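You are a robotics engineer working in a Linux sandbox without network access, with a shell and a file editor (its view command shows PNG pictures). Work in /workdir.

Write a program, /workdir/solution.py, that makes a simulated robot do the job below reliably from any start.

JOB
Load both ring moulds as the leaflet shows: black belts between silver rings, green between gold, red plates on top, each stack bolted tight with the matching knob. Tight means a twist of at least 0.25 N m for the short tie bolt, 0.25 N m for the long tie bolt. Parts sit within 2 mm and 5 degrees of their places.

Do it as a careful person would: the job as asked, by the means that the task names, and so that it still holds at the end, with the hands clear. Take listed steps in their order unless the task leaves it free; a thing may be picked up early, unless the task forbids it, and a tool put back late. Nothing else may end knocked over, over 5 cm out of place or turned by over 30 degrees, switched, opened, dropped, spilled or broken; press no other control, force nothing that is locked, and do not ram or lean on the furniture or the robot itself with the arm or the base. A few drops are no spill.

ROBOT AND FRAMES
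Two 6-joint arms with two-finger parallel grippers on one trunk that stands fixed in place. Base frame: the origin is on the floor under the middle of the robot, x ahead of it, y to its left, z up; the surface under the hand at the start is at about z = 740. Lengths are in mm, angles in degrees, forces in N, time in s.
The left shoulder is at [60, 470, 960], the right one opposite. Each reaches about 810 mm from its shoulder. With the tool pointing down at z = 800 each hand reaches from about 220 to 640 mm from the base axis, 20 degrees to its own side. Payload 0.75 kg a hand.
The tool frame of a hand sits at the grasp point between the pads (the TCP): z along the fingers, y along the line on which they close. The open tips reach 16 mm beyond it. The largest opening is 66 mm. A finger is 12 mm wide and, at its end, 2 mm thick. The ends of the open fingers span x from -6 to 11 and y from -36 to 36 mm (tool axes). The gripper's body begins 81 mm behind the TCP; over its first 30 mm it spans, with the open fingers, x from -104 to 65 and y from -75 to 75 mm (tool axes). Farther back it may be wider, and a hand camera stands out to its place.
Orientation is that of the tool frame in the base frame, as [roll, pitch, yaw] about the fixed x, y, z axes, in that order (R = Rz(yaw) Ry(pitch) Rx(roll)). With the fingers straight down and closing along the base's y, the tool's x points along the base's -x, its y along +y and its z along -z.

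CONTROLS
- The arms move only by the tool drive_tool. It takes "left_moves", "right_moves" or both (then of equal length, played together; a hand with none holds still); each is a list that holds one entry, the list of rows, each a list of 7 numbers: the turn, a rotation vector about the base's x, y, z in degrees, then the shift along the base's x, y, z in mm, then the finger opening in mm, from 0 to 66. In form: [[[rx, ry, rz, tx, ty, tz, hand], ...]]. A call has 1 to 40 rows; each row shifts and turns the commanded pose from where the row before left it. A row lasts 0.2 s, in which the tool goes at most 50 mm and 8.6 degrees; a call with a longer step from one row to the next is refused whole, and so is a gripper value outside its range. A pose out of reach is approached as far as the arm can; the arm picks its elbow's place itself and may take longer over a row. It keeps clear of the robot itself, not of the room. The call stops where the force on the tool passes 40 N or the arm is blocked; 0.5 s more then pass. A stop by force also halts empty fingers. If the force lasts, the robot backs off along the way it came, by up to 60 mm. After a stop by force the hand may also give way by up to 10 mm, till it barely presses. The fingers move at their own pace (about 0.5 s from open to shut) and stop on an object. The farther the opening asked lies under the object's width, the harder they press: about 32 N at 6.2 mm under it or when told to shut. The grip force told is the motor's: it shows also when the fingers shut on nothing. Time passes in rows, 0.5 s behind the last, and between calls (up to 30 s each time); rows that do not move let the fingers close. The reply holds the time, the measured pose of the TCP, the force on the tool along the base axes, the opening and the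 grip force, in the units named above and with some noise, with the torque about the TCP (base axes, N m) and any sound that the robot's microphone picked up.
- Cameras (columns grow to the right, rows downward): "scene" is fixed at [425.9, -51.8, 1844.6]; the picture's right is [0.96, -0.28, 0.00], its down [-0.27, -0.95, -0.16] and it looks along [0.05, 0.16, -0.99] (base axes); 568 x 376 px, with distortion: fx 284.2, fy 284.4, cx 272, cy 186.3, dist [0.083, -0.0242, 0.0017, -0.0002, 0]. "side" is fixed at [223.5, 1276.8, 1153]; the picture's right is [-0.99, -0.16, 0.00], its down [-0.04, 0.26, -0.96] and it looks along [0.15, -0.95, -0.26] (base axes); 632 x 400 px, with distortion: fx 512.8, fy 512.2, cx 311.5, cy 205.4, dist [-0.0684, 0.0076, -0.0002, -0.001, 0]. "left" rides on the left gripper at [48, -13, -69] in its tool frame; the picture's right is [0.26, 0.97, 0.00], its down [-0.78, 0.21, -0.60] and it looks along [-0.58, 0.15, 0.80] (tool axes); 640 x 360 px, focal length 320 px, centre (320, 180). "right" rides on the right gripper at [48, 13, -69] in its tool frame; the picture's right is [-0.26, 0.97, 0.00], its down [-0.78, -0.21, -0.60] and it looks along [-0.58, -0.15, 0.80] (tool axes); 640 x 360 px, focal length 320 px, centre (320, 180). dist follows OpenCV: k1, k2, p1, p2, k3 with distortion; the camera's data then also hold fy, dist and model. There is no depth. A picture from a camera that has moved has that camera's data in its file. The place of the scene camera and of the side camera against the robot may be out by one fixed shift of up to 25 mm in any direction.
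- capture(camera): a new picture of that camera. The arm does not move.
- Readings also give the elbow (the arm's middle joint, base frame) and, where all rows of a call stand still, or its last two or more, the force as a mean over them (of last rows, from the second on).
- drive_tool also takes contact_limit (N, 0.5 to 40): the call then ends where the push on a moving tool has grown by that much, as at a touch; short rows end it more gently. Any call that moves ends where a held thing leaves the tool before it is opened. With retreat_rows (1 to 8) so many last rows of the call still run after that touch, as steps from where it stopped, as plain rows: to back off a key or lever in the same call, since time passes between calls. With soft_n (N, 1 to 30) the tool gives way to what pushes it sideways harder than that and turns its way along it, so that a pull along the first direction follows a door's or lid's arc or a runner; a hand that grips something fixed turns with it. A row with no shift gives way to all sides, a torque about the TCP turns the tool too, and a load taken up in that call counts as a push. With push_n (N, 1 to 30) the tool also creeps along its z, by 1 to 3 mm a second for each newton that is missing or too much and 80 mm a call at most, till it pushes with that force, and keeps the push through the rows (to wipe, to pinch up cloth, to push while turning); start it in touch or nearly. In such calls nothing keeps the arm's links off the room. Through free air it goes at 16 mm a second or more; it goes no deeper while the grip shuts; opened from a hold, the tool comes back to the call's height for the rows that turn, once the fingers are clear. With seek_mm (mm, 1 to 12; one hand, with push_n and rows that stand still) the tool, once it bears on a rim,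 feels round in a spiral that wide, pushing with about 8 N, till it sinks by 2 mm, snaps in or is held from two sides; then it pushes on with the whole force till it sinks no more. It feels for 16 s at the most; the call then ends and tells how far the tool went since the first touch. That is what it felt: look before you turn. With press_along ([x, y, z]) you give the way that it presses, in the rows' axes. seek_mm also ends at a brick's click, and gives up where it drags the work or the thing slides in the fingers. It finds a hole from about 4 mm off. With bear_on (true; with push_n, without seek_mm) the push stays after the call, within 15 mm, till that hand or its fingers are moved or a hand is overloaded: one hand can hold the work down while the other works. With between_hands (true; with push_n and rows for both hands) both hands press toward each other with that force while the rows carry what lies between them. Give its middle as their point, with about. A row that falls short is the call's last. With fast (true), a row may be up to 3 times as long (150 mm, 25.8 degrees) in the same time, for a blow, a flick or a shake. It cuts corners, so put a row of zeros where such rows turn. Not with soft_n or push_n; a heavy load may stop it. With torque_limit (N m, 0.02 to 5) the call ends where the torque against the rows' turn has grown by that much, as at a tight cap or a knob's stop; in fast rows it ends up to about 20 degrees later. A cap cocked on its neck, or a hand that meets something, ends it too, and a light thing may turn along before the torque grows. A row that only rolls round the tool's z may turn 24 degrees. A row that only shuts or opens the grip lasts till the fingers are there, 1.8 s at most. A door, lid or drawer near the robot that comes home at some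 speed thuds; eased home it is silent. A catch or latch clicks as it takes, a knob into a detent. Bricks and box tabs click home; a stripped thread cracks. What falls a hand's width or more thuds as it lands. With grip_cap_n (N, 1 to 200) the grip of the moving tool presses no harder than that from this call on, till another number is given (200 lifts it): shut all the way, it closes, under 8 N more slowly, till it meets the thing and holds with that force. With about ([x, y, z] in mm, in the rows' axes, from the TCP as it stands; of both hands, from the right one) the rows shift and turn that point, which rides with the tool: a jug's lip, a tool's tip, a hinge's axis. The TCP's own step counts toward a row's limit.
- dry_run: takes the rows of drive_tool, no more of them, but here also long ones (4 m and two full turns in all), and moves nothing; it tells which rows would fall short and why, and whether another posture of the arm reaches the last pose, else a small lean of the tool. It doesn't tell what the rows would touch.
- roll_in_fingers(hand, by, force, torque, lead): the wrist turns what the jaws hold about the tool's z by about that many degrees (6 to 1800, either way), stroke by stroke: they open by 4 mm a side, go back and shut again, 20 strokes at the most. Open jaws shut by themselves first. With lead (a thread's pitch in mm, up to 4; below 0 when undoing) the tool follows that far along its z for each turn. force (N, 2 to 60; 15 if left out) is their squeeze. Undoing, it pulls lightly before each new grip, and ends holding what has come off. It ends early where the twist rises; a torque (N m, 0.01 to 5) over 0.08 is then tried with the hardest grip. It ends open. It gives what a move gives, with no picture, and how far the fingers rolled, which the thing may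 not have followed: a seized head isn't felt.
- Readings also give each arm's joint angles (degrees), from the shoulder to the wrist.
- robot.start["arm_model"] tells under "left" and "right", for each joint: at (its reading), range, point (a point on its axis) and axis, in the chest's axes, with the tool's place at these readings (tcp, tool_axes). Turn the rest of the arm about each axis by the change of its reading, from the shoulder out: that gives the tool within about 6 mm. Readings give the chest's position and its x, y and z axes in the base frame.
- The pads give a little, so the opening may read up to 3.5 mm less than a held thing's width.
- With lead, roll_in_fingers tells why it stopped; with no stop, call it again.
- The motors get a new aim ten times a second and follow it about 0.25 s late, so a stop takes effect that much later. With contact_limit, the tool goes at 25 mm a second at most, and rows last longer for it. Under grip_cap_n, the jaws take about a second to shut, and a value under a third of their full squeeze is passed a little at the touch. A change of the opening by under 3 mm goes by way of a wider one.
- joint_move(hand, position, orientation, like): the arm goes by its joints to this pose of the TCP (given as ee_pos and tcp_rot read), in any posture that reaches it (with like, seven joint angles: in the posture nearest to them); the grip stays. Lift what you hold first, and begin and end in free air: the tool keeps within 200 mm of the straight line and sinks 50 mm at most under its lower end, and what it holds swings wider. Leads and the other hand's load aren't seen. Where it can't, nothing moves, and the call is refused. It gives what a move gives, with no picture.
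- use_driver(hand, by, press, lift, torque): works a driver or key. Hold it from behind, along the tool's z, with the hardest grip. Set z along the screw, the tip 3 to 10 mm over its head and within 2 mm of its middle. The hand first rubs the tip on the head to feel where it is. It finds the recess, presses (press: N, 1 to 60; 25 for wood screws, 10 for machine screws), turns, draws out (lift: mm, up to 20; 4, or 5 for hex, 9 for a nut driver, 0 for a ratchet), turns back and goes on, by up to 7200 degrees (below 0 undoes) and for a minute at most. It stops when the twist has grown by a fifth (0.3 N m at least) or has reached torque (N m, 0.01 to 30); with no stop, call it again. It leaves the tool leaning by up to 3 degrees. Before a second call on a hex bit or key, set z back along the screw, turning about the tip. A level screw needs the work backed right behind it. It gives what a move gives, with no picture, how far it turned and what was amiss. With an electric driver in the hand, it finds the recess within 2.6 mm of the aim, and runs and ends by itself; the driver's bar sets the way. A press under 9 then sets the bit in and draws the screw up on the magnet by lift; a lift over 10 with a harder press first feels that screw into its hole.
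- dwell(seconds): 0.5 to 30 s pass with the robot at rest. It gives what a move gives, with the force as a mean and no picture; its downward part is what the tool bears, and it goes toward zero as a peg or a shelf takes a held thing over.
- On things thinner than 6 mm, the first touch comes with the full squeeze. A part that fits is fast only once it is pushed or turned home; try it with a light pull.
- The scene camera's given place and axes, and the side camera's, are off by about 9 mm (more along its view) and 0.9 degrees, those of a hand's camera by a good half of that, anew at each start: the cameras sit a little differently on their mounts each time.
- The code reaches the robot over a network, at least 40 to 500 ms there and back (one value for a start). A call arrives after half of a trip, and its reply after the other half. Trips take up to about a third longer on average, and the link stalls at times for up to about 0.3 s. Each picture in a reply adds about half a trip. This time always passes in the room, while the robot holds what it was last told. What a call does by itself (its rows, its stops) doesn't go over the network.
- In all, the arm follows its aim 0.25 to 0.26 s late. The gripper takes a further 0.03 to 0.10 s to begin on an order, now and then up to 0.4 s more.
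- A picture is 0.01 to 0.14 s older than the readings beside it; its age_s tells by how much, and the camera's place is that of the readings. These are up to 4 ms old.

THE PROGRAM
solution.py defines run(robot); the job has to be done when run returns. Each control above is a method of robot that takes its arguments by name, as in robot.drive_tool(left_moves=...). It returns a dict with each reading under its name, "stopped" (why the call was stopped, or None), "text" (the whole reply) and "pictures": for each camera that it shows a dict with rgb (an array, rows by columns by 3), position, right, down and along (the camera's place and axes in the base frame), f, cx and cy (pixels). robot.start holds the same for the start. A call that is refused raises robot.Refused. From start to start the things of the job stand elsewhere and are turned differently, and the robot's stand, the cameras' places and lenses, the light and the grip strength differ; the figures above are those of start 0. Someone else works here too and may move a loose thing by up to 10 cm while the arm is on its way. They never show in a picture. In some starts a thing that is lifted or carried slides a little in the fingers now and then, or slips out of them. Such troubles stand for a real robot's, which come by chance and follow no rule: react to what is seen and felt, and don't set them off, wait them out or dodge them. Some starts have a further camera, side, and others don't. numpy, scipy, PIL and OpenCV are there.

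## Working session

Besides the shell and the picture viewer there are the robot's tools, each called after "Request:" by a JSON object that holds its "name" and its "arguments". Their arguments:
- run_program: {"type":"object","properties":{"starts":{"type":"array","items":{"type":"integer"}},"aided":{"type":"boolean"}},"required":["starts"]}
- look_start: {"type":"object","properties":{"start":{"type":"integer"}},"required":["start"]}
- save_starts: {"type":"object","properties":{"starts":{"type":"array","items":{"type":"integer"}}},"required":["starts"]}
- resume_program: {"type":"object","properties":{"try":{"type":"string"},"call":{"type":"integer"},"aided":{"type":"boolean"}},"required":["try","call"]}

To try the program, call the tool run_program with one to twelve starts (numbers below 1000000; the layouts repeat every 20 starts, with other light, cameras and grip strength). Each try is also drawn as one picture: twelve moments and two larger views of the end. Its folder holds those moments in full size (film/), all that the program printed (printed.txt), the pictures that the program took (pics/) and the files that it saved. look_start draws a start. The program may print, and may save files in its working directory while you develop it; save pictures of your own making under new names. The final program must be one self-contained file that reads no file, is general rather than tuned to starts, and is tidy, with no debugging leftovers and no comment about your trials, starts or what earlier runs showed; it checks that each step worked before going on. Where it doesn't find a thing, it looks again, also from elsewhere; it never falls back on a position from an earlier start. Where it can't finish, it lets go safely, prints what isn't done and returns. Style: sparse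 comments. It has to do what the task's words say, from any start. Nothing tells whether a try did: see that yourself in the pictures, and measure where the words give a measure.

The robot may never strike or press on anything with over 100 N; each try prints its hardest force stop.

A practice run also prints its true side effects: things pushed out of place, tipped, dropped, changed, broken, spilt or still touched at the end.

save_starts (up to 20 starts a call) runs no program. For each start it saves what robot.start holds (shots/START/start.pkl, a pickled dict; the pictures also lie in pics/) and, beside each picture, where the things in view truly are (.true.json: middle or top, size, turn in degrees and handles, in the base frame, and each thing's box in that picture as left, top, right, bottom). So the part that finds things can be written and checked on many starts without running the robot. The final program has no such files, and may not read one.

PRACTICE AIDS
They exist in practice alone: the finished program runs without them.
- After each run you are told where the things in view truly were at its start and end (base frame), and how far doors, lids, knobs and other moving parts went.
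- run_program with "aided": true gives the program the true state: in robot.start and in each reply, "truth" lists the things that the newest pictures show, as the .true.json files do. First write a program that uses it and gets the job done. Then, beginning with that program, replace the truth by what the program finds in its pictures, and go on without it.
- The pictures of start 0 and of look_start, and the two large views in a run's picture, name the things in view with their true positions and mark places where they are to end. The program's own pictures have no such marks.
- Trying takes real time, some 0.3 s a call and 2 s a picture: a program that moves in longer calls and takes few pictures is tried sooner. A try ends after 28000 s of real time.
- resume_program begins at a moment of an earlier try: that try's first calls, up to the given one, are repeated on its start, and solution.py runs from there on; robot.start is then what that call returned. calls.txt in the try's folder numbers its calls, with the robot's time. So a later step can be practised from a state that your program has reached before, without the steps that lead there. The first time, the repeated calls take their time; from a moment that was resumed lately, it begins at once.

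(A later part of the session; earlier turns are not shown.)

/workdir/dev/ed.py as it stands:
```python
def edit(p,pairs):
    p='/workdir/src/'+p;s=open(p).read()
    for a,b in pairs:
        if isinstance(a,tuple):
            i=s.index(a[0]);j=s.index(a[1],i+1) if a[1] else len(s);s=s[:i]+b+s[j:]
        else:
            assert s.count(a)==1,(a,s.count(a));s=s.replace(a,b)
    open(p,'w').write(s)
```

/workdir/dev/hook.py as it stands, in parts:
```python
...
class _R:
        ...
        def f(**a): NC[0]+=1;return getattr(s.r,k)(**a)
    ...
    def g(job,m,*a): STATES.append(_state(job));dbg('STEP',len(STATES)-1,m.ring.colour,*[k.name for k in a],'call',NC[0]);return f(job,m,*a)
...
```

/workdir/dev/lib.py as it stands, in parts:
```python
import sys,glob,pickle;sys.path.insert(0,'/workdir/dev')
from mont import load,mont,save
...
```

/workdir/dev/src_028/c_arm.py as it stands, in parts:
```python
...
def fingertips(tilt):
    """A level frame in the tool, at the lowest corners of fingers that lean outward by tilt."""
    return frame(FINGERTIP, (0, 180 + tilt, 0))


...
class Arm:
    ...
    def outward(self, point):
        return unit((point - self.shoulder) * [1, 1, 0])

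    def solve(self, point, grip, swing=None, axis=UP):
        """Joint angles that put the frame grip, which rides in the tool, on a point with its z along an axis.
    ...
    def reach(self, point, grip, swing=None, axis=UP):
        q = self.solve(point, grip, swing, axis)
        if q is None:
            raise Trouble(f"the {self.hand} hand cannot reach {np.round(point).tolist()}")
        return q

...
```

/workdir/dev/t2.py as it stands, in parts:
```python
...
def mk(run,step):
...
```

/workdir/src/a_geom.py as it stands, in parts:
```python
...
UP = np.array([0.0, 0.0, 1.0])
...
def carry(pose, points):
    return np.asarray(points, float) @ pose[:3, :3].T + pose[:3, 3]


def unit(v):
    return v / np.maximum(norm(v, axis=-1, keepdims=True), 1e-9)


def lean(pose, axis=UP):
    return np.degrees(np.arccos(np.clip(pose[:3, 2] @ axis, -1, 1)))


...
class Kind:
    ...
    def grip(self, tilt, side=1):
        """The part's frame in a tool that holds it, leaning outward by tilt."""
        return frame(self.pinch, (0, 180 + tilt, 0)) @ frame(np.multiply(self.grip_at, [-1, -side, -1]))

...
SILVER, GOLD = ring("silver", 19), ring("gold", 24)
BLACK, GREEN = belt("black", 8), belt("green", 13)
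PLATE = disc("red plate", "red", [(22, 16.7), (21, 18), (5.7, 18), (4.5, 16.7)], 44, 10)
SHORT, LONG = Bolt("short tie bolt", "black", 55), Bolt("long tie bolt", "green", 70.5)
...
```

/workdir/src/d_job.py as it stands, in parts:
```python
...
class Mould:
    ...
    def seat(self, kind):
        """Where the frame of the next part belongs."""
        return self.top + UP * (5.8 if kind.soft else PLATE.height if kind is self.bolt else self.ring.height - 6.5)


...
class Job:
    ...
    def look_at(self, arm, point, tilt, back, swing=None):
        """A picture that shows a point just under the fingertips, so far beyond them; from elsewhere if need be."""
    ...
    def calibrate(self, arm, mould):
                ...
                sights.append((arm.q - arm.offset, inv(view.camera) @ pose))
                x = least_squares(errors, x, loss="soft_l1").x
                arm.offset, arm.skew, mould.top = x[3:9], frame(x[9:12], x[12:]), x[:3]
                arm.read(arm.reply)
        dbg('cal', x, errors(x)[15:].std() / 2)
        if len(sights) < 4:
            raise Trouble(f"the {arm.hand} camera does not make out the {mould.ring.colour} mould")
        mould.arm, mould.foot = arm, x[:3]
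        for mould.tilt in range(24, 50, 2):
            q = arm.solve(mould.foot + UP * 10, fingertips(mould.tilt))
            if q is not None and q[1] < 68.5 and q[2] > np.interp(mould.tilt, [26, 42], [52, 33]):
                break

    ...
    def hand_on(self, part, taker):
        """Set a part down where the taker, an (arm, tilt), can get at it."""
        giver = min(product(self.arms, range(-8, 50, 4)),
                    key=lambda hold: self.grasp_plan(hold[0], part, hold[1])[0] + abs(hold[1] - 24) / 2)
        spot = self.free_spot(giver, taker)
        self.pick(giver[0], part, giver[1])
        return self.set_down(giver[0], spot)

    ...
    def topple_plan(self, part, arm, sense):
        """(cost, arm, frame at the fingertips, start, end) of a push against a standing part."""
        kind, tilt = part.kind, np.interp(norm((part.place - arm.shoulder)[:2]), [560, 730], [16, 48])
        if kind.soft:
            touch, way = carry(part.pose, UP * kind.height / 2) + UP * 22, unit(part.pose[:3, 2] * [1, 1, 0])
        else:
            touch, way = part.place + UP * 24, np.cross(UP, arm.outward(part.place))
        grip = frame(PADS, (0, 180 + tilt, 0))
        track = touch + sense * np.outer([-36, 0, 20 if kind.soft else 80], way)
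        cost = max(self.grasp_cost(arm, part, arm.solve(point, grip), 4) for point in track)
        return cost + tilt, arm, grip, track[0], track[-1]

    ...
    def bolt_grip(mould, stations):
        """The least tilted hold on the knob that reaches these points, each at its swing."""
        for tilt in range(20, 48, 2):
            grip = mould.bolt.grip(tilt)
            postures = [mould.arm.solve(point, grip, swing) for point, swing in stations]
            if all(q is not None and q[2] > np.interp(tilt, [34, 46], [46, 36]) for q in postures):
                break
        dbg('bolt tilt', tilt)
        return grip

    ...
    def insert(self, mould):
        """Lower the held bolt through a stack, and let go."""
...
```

```bash
cd /workdir; cat > /tmp/p13.py <<'E'
import sys;sys.path.insert(0,'/workdir/dev')
from ed import edit
edit('d_job.py',[
('''            touch, way = carry(part.pose, UP * kind.height / 2) + UP * 22, unit(part.pose[:3, 2] * [1, 1, 0])
        else:
            touch, way = part.place + UP * 24, np.cross(UP, arm.outward(part.place))
''','''            touch = carry(part.pose, UP * kind.height / 2) + UP * 22
            way = sense * unit(part.pose[:3, 2] * [1, 1, 0])
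        else:
            touch = part.place + UP * (kind.length - 17)
            way = sense * np.cross(UP, arm.outward(part.place)) - UP / 4
'''),
('touch + sense * np.outer(','touch + np.outer('),
('for mould.tilt in range(24, 50, 2)','for mould.tilt in range(24, 56, 2)'),
('for tilt in range(20, 48, 2)','for tilt in range(20, 62, 2)'),
('range(-8, 50, 4)','range(-8, 60, 4)'),
])
E
python3 /tmp/p13.py; cd dev; cat > t8.py <<'E'
from t2 import *
import lib;lib.dbg=lambda *a:0
Arm.look=lambda s:None
job=mk('029_start103',0);L,R=job.arms;job.parts=[];m=job.moulds[0]
for x,y in ((540,-45),(590,5),(590,-45),(640,55),(640,5),(540,-95),(390,105),(440,155)):
    m.foot=m.top=np.array([x,y,756.]);m.top_kind=SILVER;g=job.moulds[1];g.foot=g.top=m.foot-[0,110,0];out=[]
    def T(name,f):
        try: r=f();out.append(f'{name}{"" if r is None else r}')
        except Trouble as e: out.append(name+' FAIL')
    n=0
    for back, tilt, swing, aside in ((190, 12, 0, 0), (120, 12, 0, 35), (100, 15, 35, 0), (100, 30, 22, 0),(110, 22, 0, -35), (100, 15, -35, 0), (100, 30, -22, 0), (90, 40, None, 0),(50, 32, None, 0)):
        try: job.look_at(L,m.foot+UP*22+np.cross(UP,L.outward(m.foot))*aside,tilt,back,swing);n+=1
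        except Trouble: pass
    for m.tilt in range(24,56,2):
        q=L.solve(m.foot+UP*10,fingertips(m.tilt))
        if q is not None and q[1]<68.5 and q[2]>np.interp(m.tilt,[26,42],[52,33]): break
    for k in (BLACK,SILVER,PLATE):
        T(k.colour,lambda:[L.reach(m.foot+UP*h,k.grip(m.tilt)) for h in (8,75)] and None)
    T('insp',lambda:job.look_at(L,m.foot+UP*75,m.tilt,30))
    m.top=m.foot+UP*50;m.top_kind=PLATE;s=m.seat(SHORT)
    gr=job.bolt_grip(m,[(s+UP*77,None)]);T('ins',lambda:[L.reach(s+UP*75,gr),round(lean(gr,-UP))][1])
    gr=job.bolt_grip(m,[(s+UP*4,27),(s+UP*4,-27)]);T('turn',lambda:[L.reach(s,gr,25),L.reach(s,gr,-25),L.reach(s,gr,0),L.reach(s+UP*26,gr,0),round(lean(gr,-UP))][-1])
    print(x,y,round(norm((m.foot-L.shoulder)[:2])),'views',n,'tilt',m.tilt,*out)
E
python3 t8.py
```

```text
540 -45 704 views 9 tilt 36 black silver red insp ins40 turn42
590 5 705 views 9 tilt 36 black silver red insp ins40 turn44
590 -45 739 views 9 tilt 48 black silver red insp ins50 turn FAIL
640 55 713 views 9 tilt 38 black silver red insp ins42 turn46
640 5 743 views 9 tilt 52 black silver red insp ins52 turn FAIL
540 -95 741 views 9 tilt 50 black silver red insp ins50 turn FAIL
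390 105 492 views 9 tilt 24 black silver red insp ins20 turn20
440 155 494 views 9 tilt 24 black silver red insp ins20 turn20
```

```bash
cd /workdir; ls; cat dev/build.sh; wc -l src/*.py; cat src/a_geom.py
```

```text
dev
pics
runs
shots
solution.py
src
start0
cd /workdir; cat src/*.py $1 dev/hook.py > solution.py; python3 -c "import ast;ast.parse(open('solution.py').read())"
  198 src/a_geom.py
  261 src/b_vision.py
  229 src/c_arm.py
  794 src/d_job.py
 1482 total
"""Load two ring moulds with belts, rings and closing plates, and bolt them tight."""
from contextlib import suppress
from dataclasses import dataclass
from itertools import product

import cv2
import numpy as np
from numpy.linalg import inv, norm
from scipy.optimize import least_squares
from scipy.spatial.transform import Rotation

TABLE = 740.0
BENCH = np.array([480.0, 0.0, TABLE])
UP = np.array([0.0, 0.0, 1.0])
FINGERTIP, PADS = (8.5, 0, 16.2), (2.5, 0, 7)
LYING = 79


class Trouble(Exception):
    """A step did not work."""


# ---------------------------------------------------------------- geometry

def frame(shift=(0, 0, 0), turn=(0, 0, 0)):
    pose = np.eye(4)
    pose[:3, :3] = cv2.Rodrigues(np.radians(np.asarray(turn, float)))[0]
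    pose[:3, 3] = shift
    return pose


def turn_between(start, end):
    return Rotation.from_matrix(end[:3, :3] @ start[:3, :3].T).as_rotvec(degrees=True)


def carry(pose, points):
    return np.asarray(points, float) @ pose[:3, :3].T + pose[:3, 3]


def unit(v):
    return v / np.maximum(norm(v, axis=-1, keepdims=True), 1e-9)


def lean(pose, axis=UP):
    return np.degrees(np.arccos(np.clip(pose[:3, 2] @ axis, -1, 1)))


def upright(pose):
    return frame(pose[:3, 3], UP * bearing(pose[:3, 0]))


def bearing(v):
    return np.degrees(np.arctan2(v[1], v[0]))


def wrap(angle, period=360):
    return (angle + period / 2) % period - period / 2


def ramp(x, zero, one):
    return np.clip((x - zero) / (one - zero), 0, 1)


def circle(radius, height, count=36):
    a = np.linspace(0, 2 * np.pi, count, endpoint=False)
    return np.c_[radius * np.cos(a), radius * np.sin(a), height + 0 * a]


def lattice(spans, step):
    axes = [np.arange(-(s // step), s // step + 1) * step for s in spans]
    return np.stack(np.meshgrid(*axes, indexing="ij"), -1)


# ---------------------------------------------------------------- the parts

def screened(profile, points, eye):
    """Which points a turned body with this (radius, height) profile hides from the eye."""
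    ray = unit(eye - points)
    points = points + 0.4 * ray
    rr, pr, pp = [(a[:, :2] * b[:, :2]).sum(1) for a, b in ((ray, ray), (points, ray), (points, points))]
    hidden = np.zeros(len(points), bool)
    for (r0, z0), (r1, z1) in zip(profile, profile[1:] + profile[:1]):
        if z0 == z1:
            t = (z0 - points[:, 2]) / (ray[:, 2] + 1e-9)
            r = np.sqrt(np.abs(rr * t * t + 2 * pr * t + pp))
            hidden |= (t > 0) & ((r - r0) * (r - r1) < 0)
            continue
        slope = (r1 - r0) / (z1 - z0)
        e, f = r0 + slope * (points[:, 2] - z0), slope * ray[:, 2]
        a, b, c = rr - f * f + 1e-9, pr - e * f, pp - e * e
        for sign in (1, -1):
            t = (sign * np.sqrt(np.abs(b * b - a * c)) - b) / a
            z = points[:, 2] + t * ray[:, 2]
            hidden |= (b * b > a * c) & (t > 0) & ((z - z0) * (z - z1) < 0)
    return hidden


@dataclass(eq=False)
class Kind:
    """A turned part. Its colour shows on the circle face; the tool's point pinch goes on its point grip_at."""
    name: str
    colour: str
    profile: list
    face: tuple
    grip_at: tuple
    width: float
    opening: float
    pinch: tuple = FINGERTIP
    leans: tuple = tuple(range(0, 49, 8))
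    reverse: "Kind" = None

    @property
    def height(self):
        return max(z for _, z in self.profile)

    @property
    def soft(self):
        return "belt" in self.name

    def grip(self, tilt, side=1):
        """The part's frame in a tool that holds it, leaning outward by tilt."""
        return frame(self.pinch, (0, 180 + tilt, 0)) @ frame(np.multiply(self.grip_at, [-1, -side, -1]))

    def falls(self):
        """Poses in which the part may come to rest on level ground."""
        for tilt in self.leans:
            lift = max(np.array(self.profile) @ [np.sin(np.radians(tilt)), -np.cos(np.radians(tilt))])
            for axis in circle(1, 0, min(6 + tilt // 2, 30) if tilt % 180 else 1):
                yield frame(UP * lift, axis * tilt)

    def edges(self, eye):
        """Points and tangents of the edges that show from the eye, in the part's frame."""
        points = np.vstack([circle(r, z, int(24 + 1.5 * r)) for r, z in self.profile])
        points = points[~screened(self.profile, points, eye)]
        return points, unit(np.cross(UP, points))


class Bolt(Kind):
    """A tie bolt; its frame lies under the hub, with x toward a lobe of the knob."""

    def __init__(self, name, colour, length):
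        profile = [(0, -length), (3.7, -length), (3.7, 0), (10, 0), (10, 12), (19, 12), (19, 23), (0, 23)]
        super().__init__(name, colour, profile, (12, 17), (0, 0, 15.5), 36, 54, PADS, (0, LYING, 180))
        self.length = length

    def falls(self):
        return [pose @ frame(turn=UP * turn) for pose in super().falls() for turn in (0, 20, 40)]

    def edges(self, eye):
        hoop = circle(1, 0, 180)
        star = hoop * (18.1 + 1.9 * np.cos(np.radians(12 * np.arange(180))))[:, None]
        levels, sizes = (10, 12, 21.2, 23.3), (0.9, 1, 1, 0.9)
        lines = [size * star[::2] + UP * z for z, size in zip(levels, sizes)] + [circle(3.75, 23.5), circle(10, 0, 60)]
        for curve, low, high in ((star, 12.5, 21), (10 * hoop, 1, 12), (3.7 * hoop, 2 - self.length, 0)):
            facing = np.cross(np.gradient(curve, axis=0), eye - curve)[:, 2] > 0
            lines += [p + UP * np.arange(low, high, 1.2)[:, None] for p in curve[facing != np.roll(facing, 1)]]
        points, tangents = np.vstack(lines), unit(np.vstack([np.gradient(c, axis=0) for c in lines]))
        ray = unit(eye - points)
        enter = np.maximum(-points[:, 2:] / np.maximum(ray[:, 2:], 0.05), 0)
        x, y, z = (points[:, None] + ray[:, None] * (enter + np.arange(0.7, 42, 1.2))[..., None]).T
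        lobes = (18 + 1.9 * np.cos(6 * np.arctan2(y, x))) * np.interp(z, levels, sizes)
        shown = ~((np.hypot(x, y) < np.where(z < 10, 9.9, lobes)) & (z > 0) & (z < 23.3)).any(0)
        return points[shown], tangents[shown]


def column(top, radius):
    """A solid that reaches down from a point, as (profile, pose)."""
    return [(0, -120), (radius, -120), (radius, 0), (0, 0)], frame(top)


def disc(name, colour, hub, width, grip_height):
    """A ring or plate. It is held by its hub, or by its rim when it lies upside down."""
    body, h = [(29.5, 2.7), (29.5, 5.5), (21.9, 8.1), *hub], max(z for _, z in hub)
    kind = Kind(name, colour, [(22, 0), *body, (4.5, 0)], (26, 6.8), (0, 0, grip_height), width, width + 12)
    under = [(r, h - z) for r, z in [*body, (4.5, 6.7), (13.2, 6.7), (13.2, 1.1), (14.3, 0)]]
    kind.reverse = Kind("upturned " + name, colour, under, (26, h - 1.5), (0, 0, h - 4.1), 59, 66, (3.5, 0, 9),
                        reverse=kind)
    return kind


def ring(colour, h):
    hub = [(21.9, h - 7.7), (20.8, h - 6.2), (13, h - 6.2), (13, h - 2.3), (11.5, h), (5.6, h), (4.5, h - 1.5)]
    return disc(colour + " ring", colour, hub, 26, h - 6.2)


def belt(colour, h):
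    profile = [(22.5, 2.2), (28.5, 0.5), (28.5, h - 0.5), (22.5, h - 2.1)]
    return Kind(colour + " belt", colour, profile, (26, h - 1.5), (0, 25.5, h - 5.5), 6, 16,
                leans=(0, 4, 8, 16, 24, 32, 40, 50, 60, 70, 80, 90))


SILVER, GOLD = ring("silver", 19), ring("gold", 24)
BLACK, GREEN = belt("black", 8), belt("green", 13)
PLATE = disc("red plate", "red", [(22, 16.7), (21, 18), (5.7, 18), (4.5, 16.7)], 44, 10)
SHORT, LONG = Bolt("short tie bolt", "black", 55), Bolt("long tie bolt", "green", 70.5)
LOOSE = (SILVER, GOLD, BLACK, GREEN, PLATE)
```

```bash
cd /workdir; cat src/b_vision.py
```

```text
# ---------------------------------------------------------------- vision

# Points of a finger in the tool frame; y counts outward from the pad.
FINGER_HULLS = (
    [(8.6, 0, 16.2), (8.6, 2.2, 16.2), (-1.6, 0, 16.2), (-1.6, 2.2, 16.2), (20, 26.5, -40), (20, 5.7, -40),
     (-21.6, 5.7, -40), (-21.6, 26, -40), (-36, 9.7, -80), (-30, 40, -70)],
    [(19, 5.7, -36), (19, 25, -36), (33, 7.5, -54), (33, 33, -54), (30, 8, -64), (30, 35, -64), (0, 8, -64),
     (0, 35, -64)])
FINGER_OUTLINE = (((14.6, 15.16, -14), (9.32, 3.85, 12), 20), ((7, 0.05, 16.2), (1, 0.05, 16.2), 8),
                  ((-3.41, 0.57, 10), (-15.79, 4.03, -24), 20))


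def on_finger(points, sign, opening):
    return (np.array(points, float) + [0, opening / 2, 0]) * [1, sign, 1]


def sample(image, pixels):
    maps = pixels.reshape(-1, pixels.shape[-2], 2).astype(np.float32)
    found = cv2.remap(image, maps[..., 0], maps[..., 1], cv2.INTER_LINEAR)
    return found.reshape(*pixels.shape[:-1], *image.shape[2:])


def camera_pose(picture):
    axes = Rotation.from_matrix(np.array([picture[k] for k in ("right", "down", "along")]).T)
    return frame(picture["position"], axes.as_rotvec(degrees=True))


class View:
    """One picture, of the scene camera or of the camera on an arm."""

    def __init__(self, picture, arm=None):
        self.rgb = np.asarray(picture["rgb"], np.uint8)
        self.focal, self.centre = picture["f"], np.array([picture["cx"], picture["cy"]]) - 0.5
        self.barrel = None if picture.get("dist") is None else picture["dist"][:2]
        self.image = cv2.GaussianBlur(self.rgb.astype(np.float32), (0, 0), 0.6 if arm else 0.3)
        self.gx, self.gy = cv2.Sobel(self.image, -1, 1, 0) / 8, cv2.Sobel(self.image, -1, 0, 1) / 8
        self.colours = None
        self.camera = arm.tool() @ arm.mount if arm else camera_pose(picture)
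        self.opening = arm.gap if arm else None
        hidden = np.zeros(self.rgb.shape[:2], np.uint8)
        hidden[[0, -1]] = hidden[:, [0, -1]] = 1
        for sign in (1, -1) if arm else ():
            for hull in FINGER_HULLS:
                corners = self.pixels(carry(inv(arm.mount), on_finger(hull, sign, arm.gap)))
                cv2.fillConvexPoly(hidden, cv2.convexHull(np.round(corners).astype(np.int32)), 1)
        self.free = 1 - cv2.dilate(hidden, np.ones((7, 7))).astype(np.float32)

    def pixels(self, local):
        flat = local[..., :2] / np.maximum(local[..., 2:], 1)
        if self.barrel is not None:
            r2 = np.minimum((flat ** 2).sum(-1, keepdims=True), 1.5)
            flat = flat * (1 + self.barrel[0] * r2 + self.barrel[1] * r2 ** 2)
        return flat * self.focal + self.centre

    def project(self, points):
        return self.pixels(carry(inv(self.camera), points))

    def trace(self, local, points, tangents):
        at = self.pixels(carry(local, points))
        return at, unit(self.pixels(carry(local, points + 0.1 * tangents)) - at)[:, ::-1] * [1, -1]

    def colour(self, name):
        """How well each pixel fits a colour, judged against the blue of the table."""
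        if self.colours is None:
            light = np.log(self.image + 10)
            red, green, blue = np.moveaxis(light, 2, 0)
            table = (blue - red > 0.15) & (blue - green > 0.04) & (green > 4.5)
            light = light - (np.median(light[table], 0) if table.sum() > 2000 else np.log([150, 180, 215]))
            warm, dull, bright = light[..., 0] - light[..., 1], light[..., 1] - light[..., 2], light.mean(2)
            c = {"gold": ramp(dull, 0.35, 0.55) * ramp(warm, 0, 0.15) * ramp(dull - warm, -0.1, 0.1),
                 "red": ramp(warm, 0.4, 0.6) * ramp(warm - dull, 0.1, 0.3),
                 "green": ramp(warm, -0.08, -0.2) * ramp(dull, 0.1, 0.22)}
            grey = (1 - c["gold"]) * (1 - c["red"]) * (1 - c["green"])
            c["black"] = grey * ramp(bright, -0.35, -0.6)
            c["silver"] = grey * ramp(warm + dull, 0.08, 0.18) * ramp(bright, -0.4, -0.15)
            c["table"] = grey * ramp(abs(warm + dull), 0.2, 0.1) * ramp(bright, -0.5, -0.3)
            self.colours = {k: v.astype(np.float32) for k, v in c.items()}
        return self.colours[name]

    def chart(self, centre, span):
        """A level grid round a point, and a function giving a colour's share in a ring round each node."""
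        grid = lattice((span + 50, span + 50, 0), 2)[:, :, 0] + centre
        at = self.project(grid)
        seen = sample(self.free, at)
        radius = norm(lattice((50, 50), 2), axis=-1)

        def share(colour, inner, outer, least=0.6):
            kernel = ((radius >= inner) & (radius <= outer)).astype(np.float32)
            kernel /= kernel.sum()
            found = cv2.filter2D(sample(self.colour(colour), at) * seen, -1, kernel)
            return (found / np.maximum(cv2.filter2D(seen, -1, kernel), least))[25:-25, 25:-25]
        return grid[25:-25, 25:-25], share

    def spot(self, kind, near, span, bare=0.2, ground="table"):
        """Rough places of parts at the height of a point, with a share of bare ground round them; clearest first."""
        rise = UP * (kind.height / 2 if kind.soft else 7)
        grid, share = self.chart(near + rise, span)
        score = ramp(share(ground, 35, 42), bare, bare + 0.25) * (1 - share(kind.colour, 33, 38))
        if kind.soft:
            score *= share(kind.colour, 23.5, 27.5, 0.75) * (1 - share(kind.colour, 0, 17))
        else:
            score *= share(kind.colour, 20, 28, 0.75) * ramp(share(kind.colour, 0, 18), 0.3, 0.6)
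        return [p - rise for p in peaks(grid, score)]

    def spot_knob(self, bolt, near, span):
        """Rough places of bolts that stand in sockets on the bare table."""
        colour = bolt.colour
        grid, share = self.chart(near + UP * (bolt.length + 17), span)
        _, below = self.chart(near, span)
        score = share(colour, 4, 14, 0.9) * (1 - share(colour, 24, 30)) * ramp(share("table", 28, 48), 0.4, 0.7)
        score *= ramp(below("table", 0, 20), 0.8, 0.3) * ramp(below("table", 32, 48), 0.4, 0.65)
        if colour != "green":
            score *= ramp(share("green", 0, 50), 0.09, 0.05)
        return [p - UP * 17 for p in peaks(grid, score, 0.45)]

    def strays(self, bare, known):
        """Places where something not known lies on what has been bare table."""
        new = np.float32(ramp(bare - self.colour("table"), 0.4, 0.8))
        for place in known:
            cv2.fillConvexPoly(new, np.int32(self.project(place + circle(38, 5)).round()), 0)
        self.colours["new"] = new
        grid, share = self.chart(BENCH + UP * 10, 560)
        return peaks(grid, share("new", 0, 30), 0.08)

    def match(self, at, normals, reach):
        """Distance along each normal to the likeliest edge, and that edge's strength."""
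        t = np.arange(-2.5 * reach - 1, 2.5 * reach + 1.01, 0.5)
        line = at[:, None] + t[:, None] * normals[:, None]
        gx, gy = sample(self.gx, line), sample(self.gy, line)
        nx, ny = normals[:, 0, None, None], normals[:, 1, None, None]
        across, along = norm(gx * nx + gy * ny, axis=2), norm(gx * ny - gy * nx, axis=2)
        mid = across[:, 2:-2]
        score = (np.sqrt(np.maximum(mid - 2 * along[:, 2:-2] - 2, 0)) * np.exp(-t[2:-2] ** 2 / 2 / reach ** 2)
                 * (mid >= across[:, 1:-3]) * (mid > across[:, 3:-1]) * (sample(self.free, line)[:, 2:-2] > 0.99))
        i, k = np.arange(len(at)), score.argmax(1)
        a, b, c = across[i, k], across[i, k + 2], across[i, k + 4]
        return t[k + 2] + np.clip(0.5 * (c - a) / np.maximum(2 * b - a - c, 1e-3), -0.5, 0.5), b * (score[i, k] > 0)

    def grain(self, blur):
        """Edge directions as doubled angles, so that clutter averages out."""
        strength = np.sqrt((self.gx ** 2 + self.gy ** 2).sum(2))
        weight = self.free / ((strength + 12) * strength + 1e-3)
        doubled = np.dstack([(self.gx ** 2 - self.gy ** 2).sum(2), 2 * (self.gx * self.gy).sum(2)])
        return cv2.GaussianBlur(doubled * weight[..., None], (0, 0), blur)

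    def outline(self, kind, pose, behind=()):
        """A part's edges that other solids don't hide, and how many there are without those solids."""
        eye = self.camera[:3, 3]
        points, tangents = kind.edges(carry(inv(pose), eye))
        shown = np.ones(len(points), bool)
        for profile, place in behind:
            shown &= ~screened(profile, carry(inv(place) @ pose, points), carry(inv(place), eye))
        shown[0] = True
        return points[shown], tangents[shown], len(points)

    def search(self, kind, pose, shifts, grain, behind):
        """The best of a pose's shifts, as (pose, score)."""
        points, tangents, count = self.outline(kind, pose, behind)
        points, tangents, local = points[::2], tangents[::2], inv(self.camera) @ pose
        nx, ny = self.trace(local, points, tangents)[1].T
        at = self.pixels(np.float32(carry(local, points)) + np.float32(shifts @ self.camera[:3, :3])[:, None])
        found = sample(grain, at)
        score = (found[..., 0] @ (nx * nx - ny * ny) + found[..., 1] @ (2 * nx * ny)) / count
        return frame(shifts[score.argmax()]) @ pose, score.max()

    def refine(self, kind, pose, give, behind):
        axis = pose[:3, 2]
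        for reach in (3, 2, 2, 1.5, 1.5, 1, 1):
            local = inv(self.camera) @ pose
            points, tangents, count = self.outline(kind, pose, behind)
            at, normals = self.trace(local, points, tangents)
            off, strength = self.match(at, normals, reach)
            slopes = np.array([((self.pixels(carry(local @ frame(e[:3], e[3:]), points)) - at) * normals).sum(1)
                               for e in np.eye(6) * 1e-3]) * 1e3
            weighted = slopes * np.minimum(strength / 15, 1) / (1 + (off / (0.7 * reach)) ** 2) ** 2
            stiff = np.array([0.02, 0.02, 0.02, 4 / give ** 2, 4 / give ** 2, 0.05])
            back = np.r_[0, 0, 0, np.degrees(np.cross(UP, axis @ pose[:3, :3]))]
            change = np.linalg.solve(weighted @ slopes.T + np.diag(stiff), weighted @ off + stiff * back)
            pose = pose @ frame(change[:3], change[3:])
        seen = sample(self.free, at[None])[0]
        return pose, (np.minimum(strength / 6, 1) * (abs(off) < 0.8)).sum() / max(seen.sum(), count / 2)

    def fit(self, kind, guesses, span=(5, 5, 4), give=2.0, behind=()):
        """The pose in which a part's edges lie best on the picture's, and the share that does."""
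        step = 1.0 if max(span) <= 6 else 1.5
        distance = max((inv(self.camera) @ guesses[0])[2, 3], 50)
        shifts, grain = lattice(span, step).reshape(-1, 3), self.grain(max(0.7, 0.55 * step * self.focal / distance))
        found = [self.search(kind, guess, shifts, grain, behind) for guess in guesses]
        return best(self.refine(kind, pose, give, behind) for pose, _ in leading(found))

    def tint(self, kind, pose):
        """The share of a part's face that shows its colour."""
        at = self.project(carry(pose, circle(*kind.face)))[None]
        seen = sample(self.free, at)
        return (sample(self.colour(kind.colour), at) * seen).sum() / max(seen.sum(), 1)

    def hunt(self, kind, grounds, span, steepest, others=(), behind=()):
        """Like fit, for a part that has come down anyhow near one of some points, away from others."""
        candidates = []
        for ground in grounds:
            scale = self.focal / norm(ground - self.camera[:3, 3])
            grain, haze = self.grain(1.4 * scale), cv2.blur(self.colour(kind.colour) * self.free, (int(60 * scale),) * 2)
            shifts = lattice((span, span, 0), 2).reshape(-1, 3)
            vacant = np.all([norm((ground + shifts - other)[:, :2], axis=1) > 25 for other in others], 0)
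            for pose in (frame(ground) @ fall for fall in kind.falls() if lean(fall) <= steepest):
                at = self.project(carry(pose, UP * kind.face[1]) + shifts)
                likely = vacant & (sample(haze, at[None])[0] > 0.05)
                if likely.any():
                    candidates.append(self.search(kind, pose, shifts[likely], grain, ()))
        fits = [(guess, *self.refine(kind, guess, 10, behind)) for guess, _ in leading(candidates)]
        return best((pose, score * ramp(self.tint(kind, pose), 0.1, 0.45)) for guess, pose, score in fits
                    if norm((pose - guess)[:3, 3]) < 14)


def best(fits):
    return max(fits, key=lambda found: found[1], default=(None, 0))


def leading(fits):
    return sorted(fits, key=lambda found: -found[1])[:12]


def peaks(grid, score, least=0.4):
    found = []
    while score.max() > least:
        found.append(grid[np.unravel_index(score.argmax(), score.shape)])
        score = score * (norm(grid - found[-1], axis=-1) > 45)
    return found


def fit_mount(views, nominal):
    """Where the camera sits on the hand, from the outlines of the fingers."""
    lines = []
    for view in views:
        parts = [(np.linspace(*on_finger([a, b], sign, view.opening), n), sign)
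                 for sign in (1, -1) for a, b, n in FINGER_OUTLINE]
        lines.append((view, np.vstack([p for p, _ in parts]),
                      np.vstack([-sign * unit(np.gradient(p, axis=0)) for p, sign in parts])))
    shifts = lattice((11, 11, 16), 1.0).reshape(-1, 3)
    score = 0
    for view, points, tangents in lines:
        light = cv2.GaussianBlur(np.clip(view.image.max(2), 30, 130), (0, 0), 1.5)
        outward = view.trace(inv(nominal), points, tangents)[1]
        at = view.pixels(np.float32(carry(inv(nominal), points) - shifts[:, None]))
        score = score + (sample(light, at + 3 * outward) - sample(light, at - 3 * outward)).mean(1)
    x = np.r_[shifts[score.argmax()], 0, 0, 0]
    stiff = np.array([0.03, 0.03, 0.02, 1.5, 1.5, 1.5])
    for reach in (4, 3, 2, 2, 1.5, 1, 1):
        normal, pull = np.diag(stiff), -stiff * x
        local, *nudged = [inv(nominal @ frame(v[:3], v[3:])) for v in (x, *(x + np.eye(6) * 1e-3))]
        for view, points, tangents in lines:
            at, normals = view.trace(local, points, tangents)
            view.free = np.pad(np.ones_like(view.free)[3:-3, 3:-3], 3)
            off, strength = view.match(at, normals, reach)
            slopes = np.array([((view.pixels(carry(m, points)) - at) * normals).sum(1) for m in nudged]) * 1e3
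            weighted = slopes * np.minimum(strength / 30, 1) / (1 + (off / (0.4 * reach)) ** 2) ** 2
            normal, pull = normal + weighted @ slopes.T, pull + weighted @ off
        x += np.linalg.solve(normal, pull)
    return nominal @ frame(x[:3], x[3:])
```

```bash
cd /workdir; cat src/c_arm.py
```

```text
# ---------------------------------------------------------------- the arms

LINKS = np.array([[0, 0, 0], [59.55, 0, 300], [0, 0, 300], [0, 0, 0], [0, 0, 0], [0, 0, 199.8]])
UPPER_ARM, FOREARM, KINK = norm(LINKS[1]), norm(LINKS[2]), bearing(LINKS[1, [2, 0]])
AXES = np.eye(3)[[2, 1, 1, 2, 1, 2]]


def fingertips(tilt):
    """A level frame in the tool, at the lowest corners of fingers that lean outward by tilt."""
    return frame(FINGERTIP, (0, 180 + tilt, 0))


def polar(q):
    """Bearing, reach and height of the wrist from the shoulder, then forearm roll, tilt and spin."""
    upper, fore = np.radians([q[1] + KINK, q[1] + q[2]])
    return np.array([q[0], UPPER_ARM * np.sin(upper) + FOREARM * np.sin(fore),
                     UPPER_ARM * np.cos(upper) + FOREARM * np.cos(fore), q[3], 180 - q[1] - q[2] - q[4], q[5]])


def joints(u):
    """The inverse of polar; a wrist that is too far out is drawn in."""
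    turn, r, z, roll, tilt, spin = u
    r = min(r, np.sqrt(597 ** 2 - z * z))
    bend = np.arccos(np.clip((r * r + z * z - UPPER_ARM ** 2 - FOREARM ** 2) / (2 * UPPER_ARM * FOREARM), -1, 1))
    upper = np.arctan2(r, z) - np.arctan2(FOREARM * np.sin(bend), UPPER_ARM + FOREARM * np.cos(bend))
    upper, bend = np.degrees([upper, bend])
    return np.array([turn, upper - KINK, bend + KINK, roll, 180 - tilt - upper - bend, spin])


def line(start, goal, speed):
    """Joint angles on the way from one posture to another, at so many millimetres a row."""
    a, b = polar(start), polar(goal)
    count = int(max(norm((b - a)[:3] * [(a[1] + 120) / 57, 1, 1]) / speed, abs(b - a)[3:].max() / 7)) + 1
    return [joints(u) for u in np.linspace(a, b, count + 1)[1:]]


def raised(q, by):
    return joints(polar(q) + [0, 0, by, 0, 0, 0])


def hand_points(opening):
    """Points on the front of a hand and its camera, in the tool frame."""
    slices = ((16, 8, 2), (0, 12, 9), (-14, 15, 15), (-28, 18, 22), (-40, 22, 27), (-55, 33, 34),
              (-81, 35, 75 - opening / 2))
    points = [(x, y, z) for z, half, out in slices for x in (-half, 0, half)
              for y in np.linspace(-1, 1, 7) * (opening / 2 + out)]
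    fittings = ((40, -72), (56, -62), (66, -78), (66, -110), (40, -150), (-70, -90), (-104, -90))
    return np.array(points + [(x, y, z) for x, z in fittings for y in (-24, 0, 24)])


class Arm:
    def __init__(self, robot, hand):
        self.robot, self.hand = robot, hand
        self.side = 1 if hand == "left" else -1
        self.shoulder = np.array([60.0, 470 * self.side, 960])
        self.skew = np.eye(4)
        self.offset = np.zeros(6)
        self.trim = np.zeros(6)
        self.opening = 66.0
        self.command = self.held = self.grip = None
        self.read(robot.start)
        self.mount = inv(self.flange(self.q)) @ camera_pose(robot.start["pictures"][hand])

    def chain(self, q):
        poses = [frame(self.shoulder)]
        for angle, axis, link in zip(q, AXES, LINKS):
            poses.append(poses[-1] @ frame(turn=axis * angle))
            poses[-1][:3, 3] += poses[-1][:3, :3] @ link
        return np.array(poses)

    def flange(self, q):
        return self.chain(q)[-1]

    def tool(self, q=None):
        return self.flange(self.q if q is None else q) @ self.skew

    def jacobian(self, q, point):
        poses = self.chain(q)[:-1]
        axes = np.einsum("nij,nj->ni", poses[:, :3, :3], AXES)
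        return np.c_[np.radians(np.cross(axes, point - poses[:, :3, 3])), axes].T

    def aloft(self, turn, reach, tilt):
        """A posture high over the table, turned inward by turn."""
        return joints([-self.side * turn, reach, 170, self.offset[3], tilt, 0])

    def outward(self, point):
        return unit((point - self.shoulder) * [1, 1, 0])

    def solve(self, point, grip, swing=None, axis=UP):
        """Joint angles that put the frame grip, which rides in the tool, on a point with its z along an axis.

        swing turns it about the upright, from the arm's own bearing; without it the forearm doesn't roll.
        """
        local = self.skew @ grip
        tilt, spin = np.degrees(np.arctan2([local[2, 0], local[0, 1]], [-local[2, 2], local[1, 1]]))
        along, _, below = (local[:3, 3] + LINKS[5]) @ local[:3, :3]
        offset = point - self.shoulder
        q = joints([bearing(offset), norm(offset[:2]) - along, offset[2] - below, 0, tilt, spin])
        for _ in range(16):
            pose = self.tool(q) @ grip
            slopes = self.jacobian(q, pose[:3, 3])
            error = np.r_[point - pose[:3, 3], np.degrees(np.cross(pose[:3, 2], axis))]
            slopes[3:5] -= np.outer(axis[:2], axis @ slopes[3:])
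            if swing is None:
                slopes[5], error[5] = np.eye(6)[3], self.offset[3] - q[3]
            else:
                error[5] = wrap(bearing(offset) + swing - bearing(pose[:3, 0]))
            if norm(error) < 0.01:
                least = [-170, -60, 30, -120, -100 if swing is None else 12, -170]
                fits = (least < q - self.offset) & (q - self.offset < [170, 70.5, 162, 120, 120, 170])
                return q if fits.all() else None
            change = np.linalg.lstsq(slopes, error, rcond=None)[0]
            q = q + change * min(1, 20 / abs(change).max())
        return None

    def reach(self, point, grip, swing=None, axis=UP):
        q = self.solve(point, grip, swing, axis)
        if q is None:
            raise Trouble(f"the {self.hand} hand cannot reach {np.round(point).tolist()}")
        return q

    def read(self, reply):
        self.reply = reply
        self.gap = reply[self.hand + "_opening"]
        flip = -self.side
        q = np.array(reply[self.hand + "_joint angles"])[[0, 1, 3, 4, 5, 6]] * [flip, 1, 1, flip, 1, flip]
        turn = Rotation.from_euler("xyz", reply[self.hand + "_tcp_rot"], degrees=True).as_rotvec(degrees=True)
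        told, pose = frame(reply[self.hand + "_ee_pos"], turn), self.flange(q)
        error = np.r_[(told - pose)[:3, 3], turn_between(pose, told), np.zeros(6)]
        slopes = np.vstack([self.jacobian(q, pose[:3, 3]), np.eye(6)])
        self.q = q + np.linalg.lstsq(slopes, error, rcond=None)[0] + self.offset

    def look(self):
        return View(self.robot.capture(camera=self.hand)["pictures"][self.hand], self)

    def lever(self, q):
        return norm((self.flange(q)[:3, 3] - self.shoulder)[:2]) / 1000

    def rest(self, q):
        """The command under which the sagging joints stay at q."""
        return q - [0, 3.0 * self.lever(q) - 0.5, 0.43, 0, 0.16, 0] - self.trim - self.offset

    def friction(self, q):
        """By how much the command must lead each joint to move it."""
        return np.array([0.14, 1.55 * self.lever(q) - 0.05, 0.31, 0, 0.22, 0])

    def jump(self, q):
        """Go by the joints, which also makes the commanded pose known."""
        command = self.rest(q)
        pose = self.flange(command)
        flip = -self.side
        self.read(self.robot.joint_move(
            hand=self.hand, position=pose[:3, 3].tolist(),
            orientation=Rotation.from_matrix(pose[:3, :3]).as_euler("xyz", degrees=True).tolist(),
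            like=np.insert(command * [flip, 1, 1, flip, 1, flip], 2, 0).tolist()))
        self.command = command

    def anchor(self, q=None):
        """Rows tell only steps, and their errors add up; so tell the pose outright again."""
        with suppress(self.robot.Refused):
            self.jump(self.q if q is None else q)

    def send(self, commands, openings=None, **limits):
        """Play joint commands, one to a row unless the step is too long for that."""
        rows, pose = [], self.flange(self.command)
        for command, opening in zip(commands, openings or [self.opening] * len(commands)):
            end = self.flange(command)
            count = int(max(norm((end - pose)[:3, 3]) / 46, norm(turn_between(pose, end)) / 7.8)) + 1
            for q in np.linspace(self.command, command, count + 1)[1:]:
                end = self.flange(q)
                rows.append([*turn_between(pose, end).tolist(), *(end - pose)[:3, 3].tolist(), float(opening)])
                pose = end
            self.command, self.opening = command, opening
        for i in range(0, len(rows), 40):
            self.read(self.robot.drive_tool(**{self.hand + "_moves": [rows[i:i + 40]]}, **limits))
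            if self.reply["stopped"]:
                self.command = self.q - self.offset
                raise Trouble(self.reply["stopped"])

    def follow(self, path, slack=0.02, learn=True, hold=2):
        """Run through joint angles, leading each joint by its friction, and leave them at rest."""
        goal, commands, sense = path[-1], [], np.zeros(6)
        for last, q in zip([self.q, *path], path):
            sense = np.where(abs(q - last) > slack, np.sign(q - last), sense)
            commands.append(self.rest(q) + sense * self.friction(q))
        self.send(commands + commands[-1:] * hold + [self.rest(goal)])
        if learn:
            miss = np.clip(self.q - goal, -0.4, 0.4) * (sense * self.friction(goal) != 0)
            self.trim = np.clip(self.trim + 0.15 * miss, -0.8, 0.8)

    def settle(self, point, grip, swing=None, within=(1, 1, 1), tries=6, learn=True, axis=UP):
        """Bring grip to a point, to within so much outward, sideways and upward. Gives the miss."""
        goal = self.reach(point, grip, swing, axis)
        axes = frame(turn=UP * goal[0])[:3, :3]
        for attempt in range(tries + 1):
            miss = ((self.tool() @ grip)[:3, 3] - point) @ axes
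            if attempt == tries or (abs(miss) <= within).all():
                return miss
            if abs(miss[2]) > within[2] or norm(miss) > 4:
                self.follow(line(self.q, goal, 10), [0.04, 0.05, 0.08, 1, 0.1, 1], learn)
                continue
            # Each call lands a little off at random, so joints that are right are left alone.
            slopes = axes.T @ self.jacobian(self.q, point)[:3]
            q = self.q.copy()
            for axis, joint in ((0, 4), (1, 0)):
                if abs(miss[axis]) > within[axis]:
                    q[joint] -= 0.8 * miss[axis] / slopes[axis, joint]
            if abs(q[4]) < 20:
                q[[3, 5]] = goal[[3, 5]]
            self.follow([q], learn=False, hold=1)

    def arc(self, point, grip, goal, step):
        """Joint angles that turn the hand about the upright through a point, by so many degrees a row."""
        start = wrap(bearing((self.tool() @ grip)[:3, 0]) - bearing(self.outward(point)))
        return [self.reach(point, grip, s) for s in np.linspace(start, goal, int(abs(goal - start) / step) + 2)[1:]]

    def rise(self, by):
        self.follow(line(self.q, raised(self.q, by), 9), hold=0, learn=False)

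    def shut(self):
        self.send([self.command], [0])

    def release(self, opening):
        """Take the strain off the joints, then open."""
        self.send([self.rest(self.q)] * 3, [self.opening, opening, opening])
        self.held = None

    def grips(self, kind):
        return max(kind.width - 5, 2) < self.gap < kind.width + 3
```

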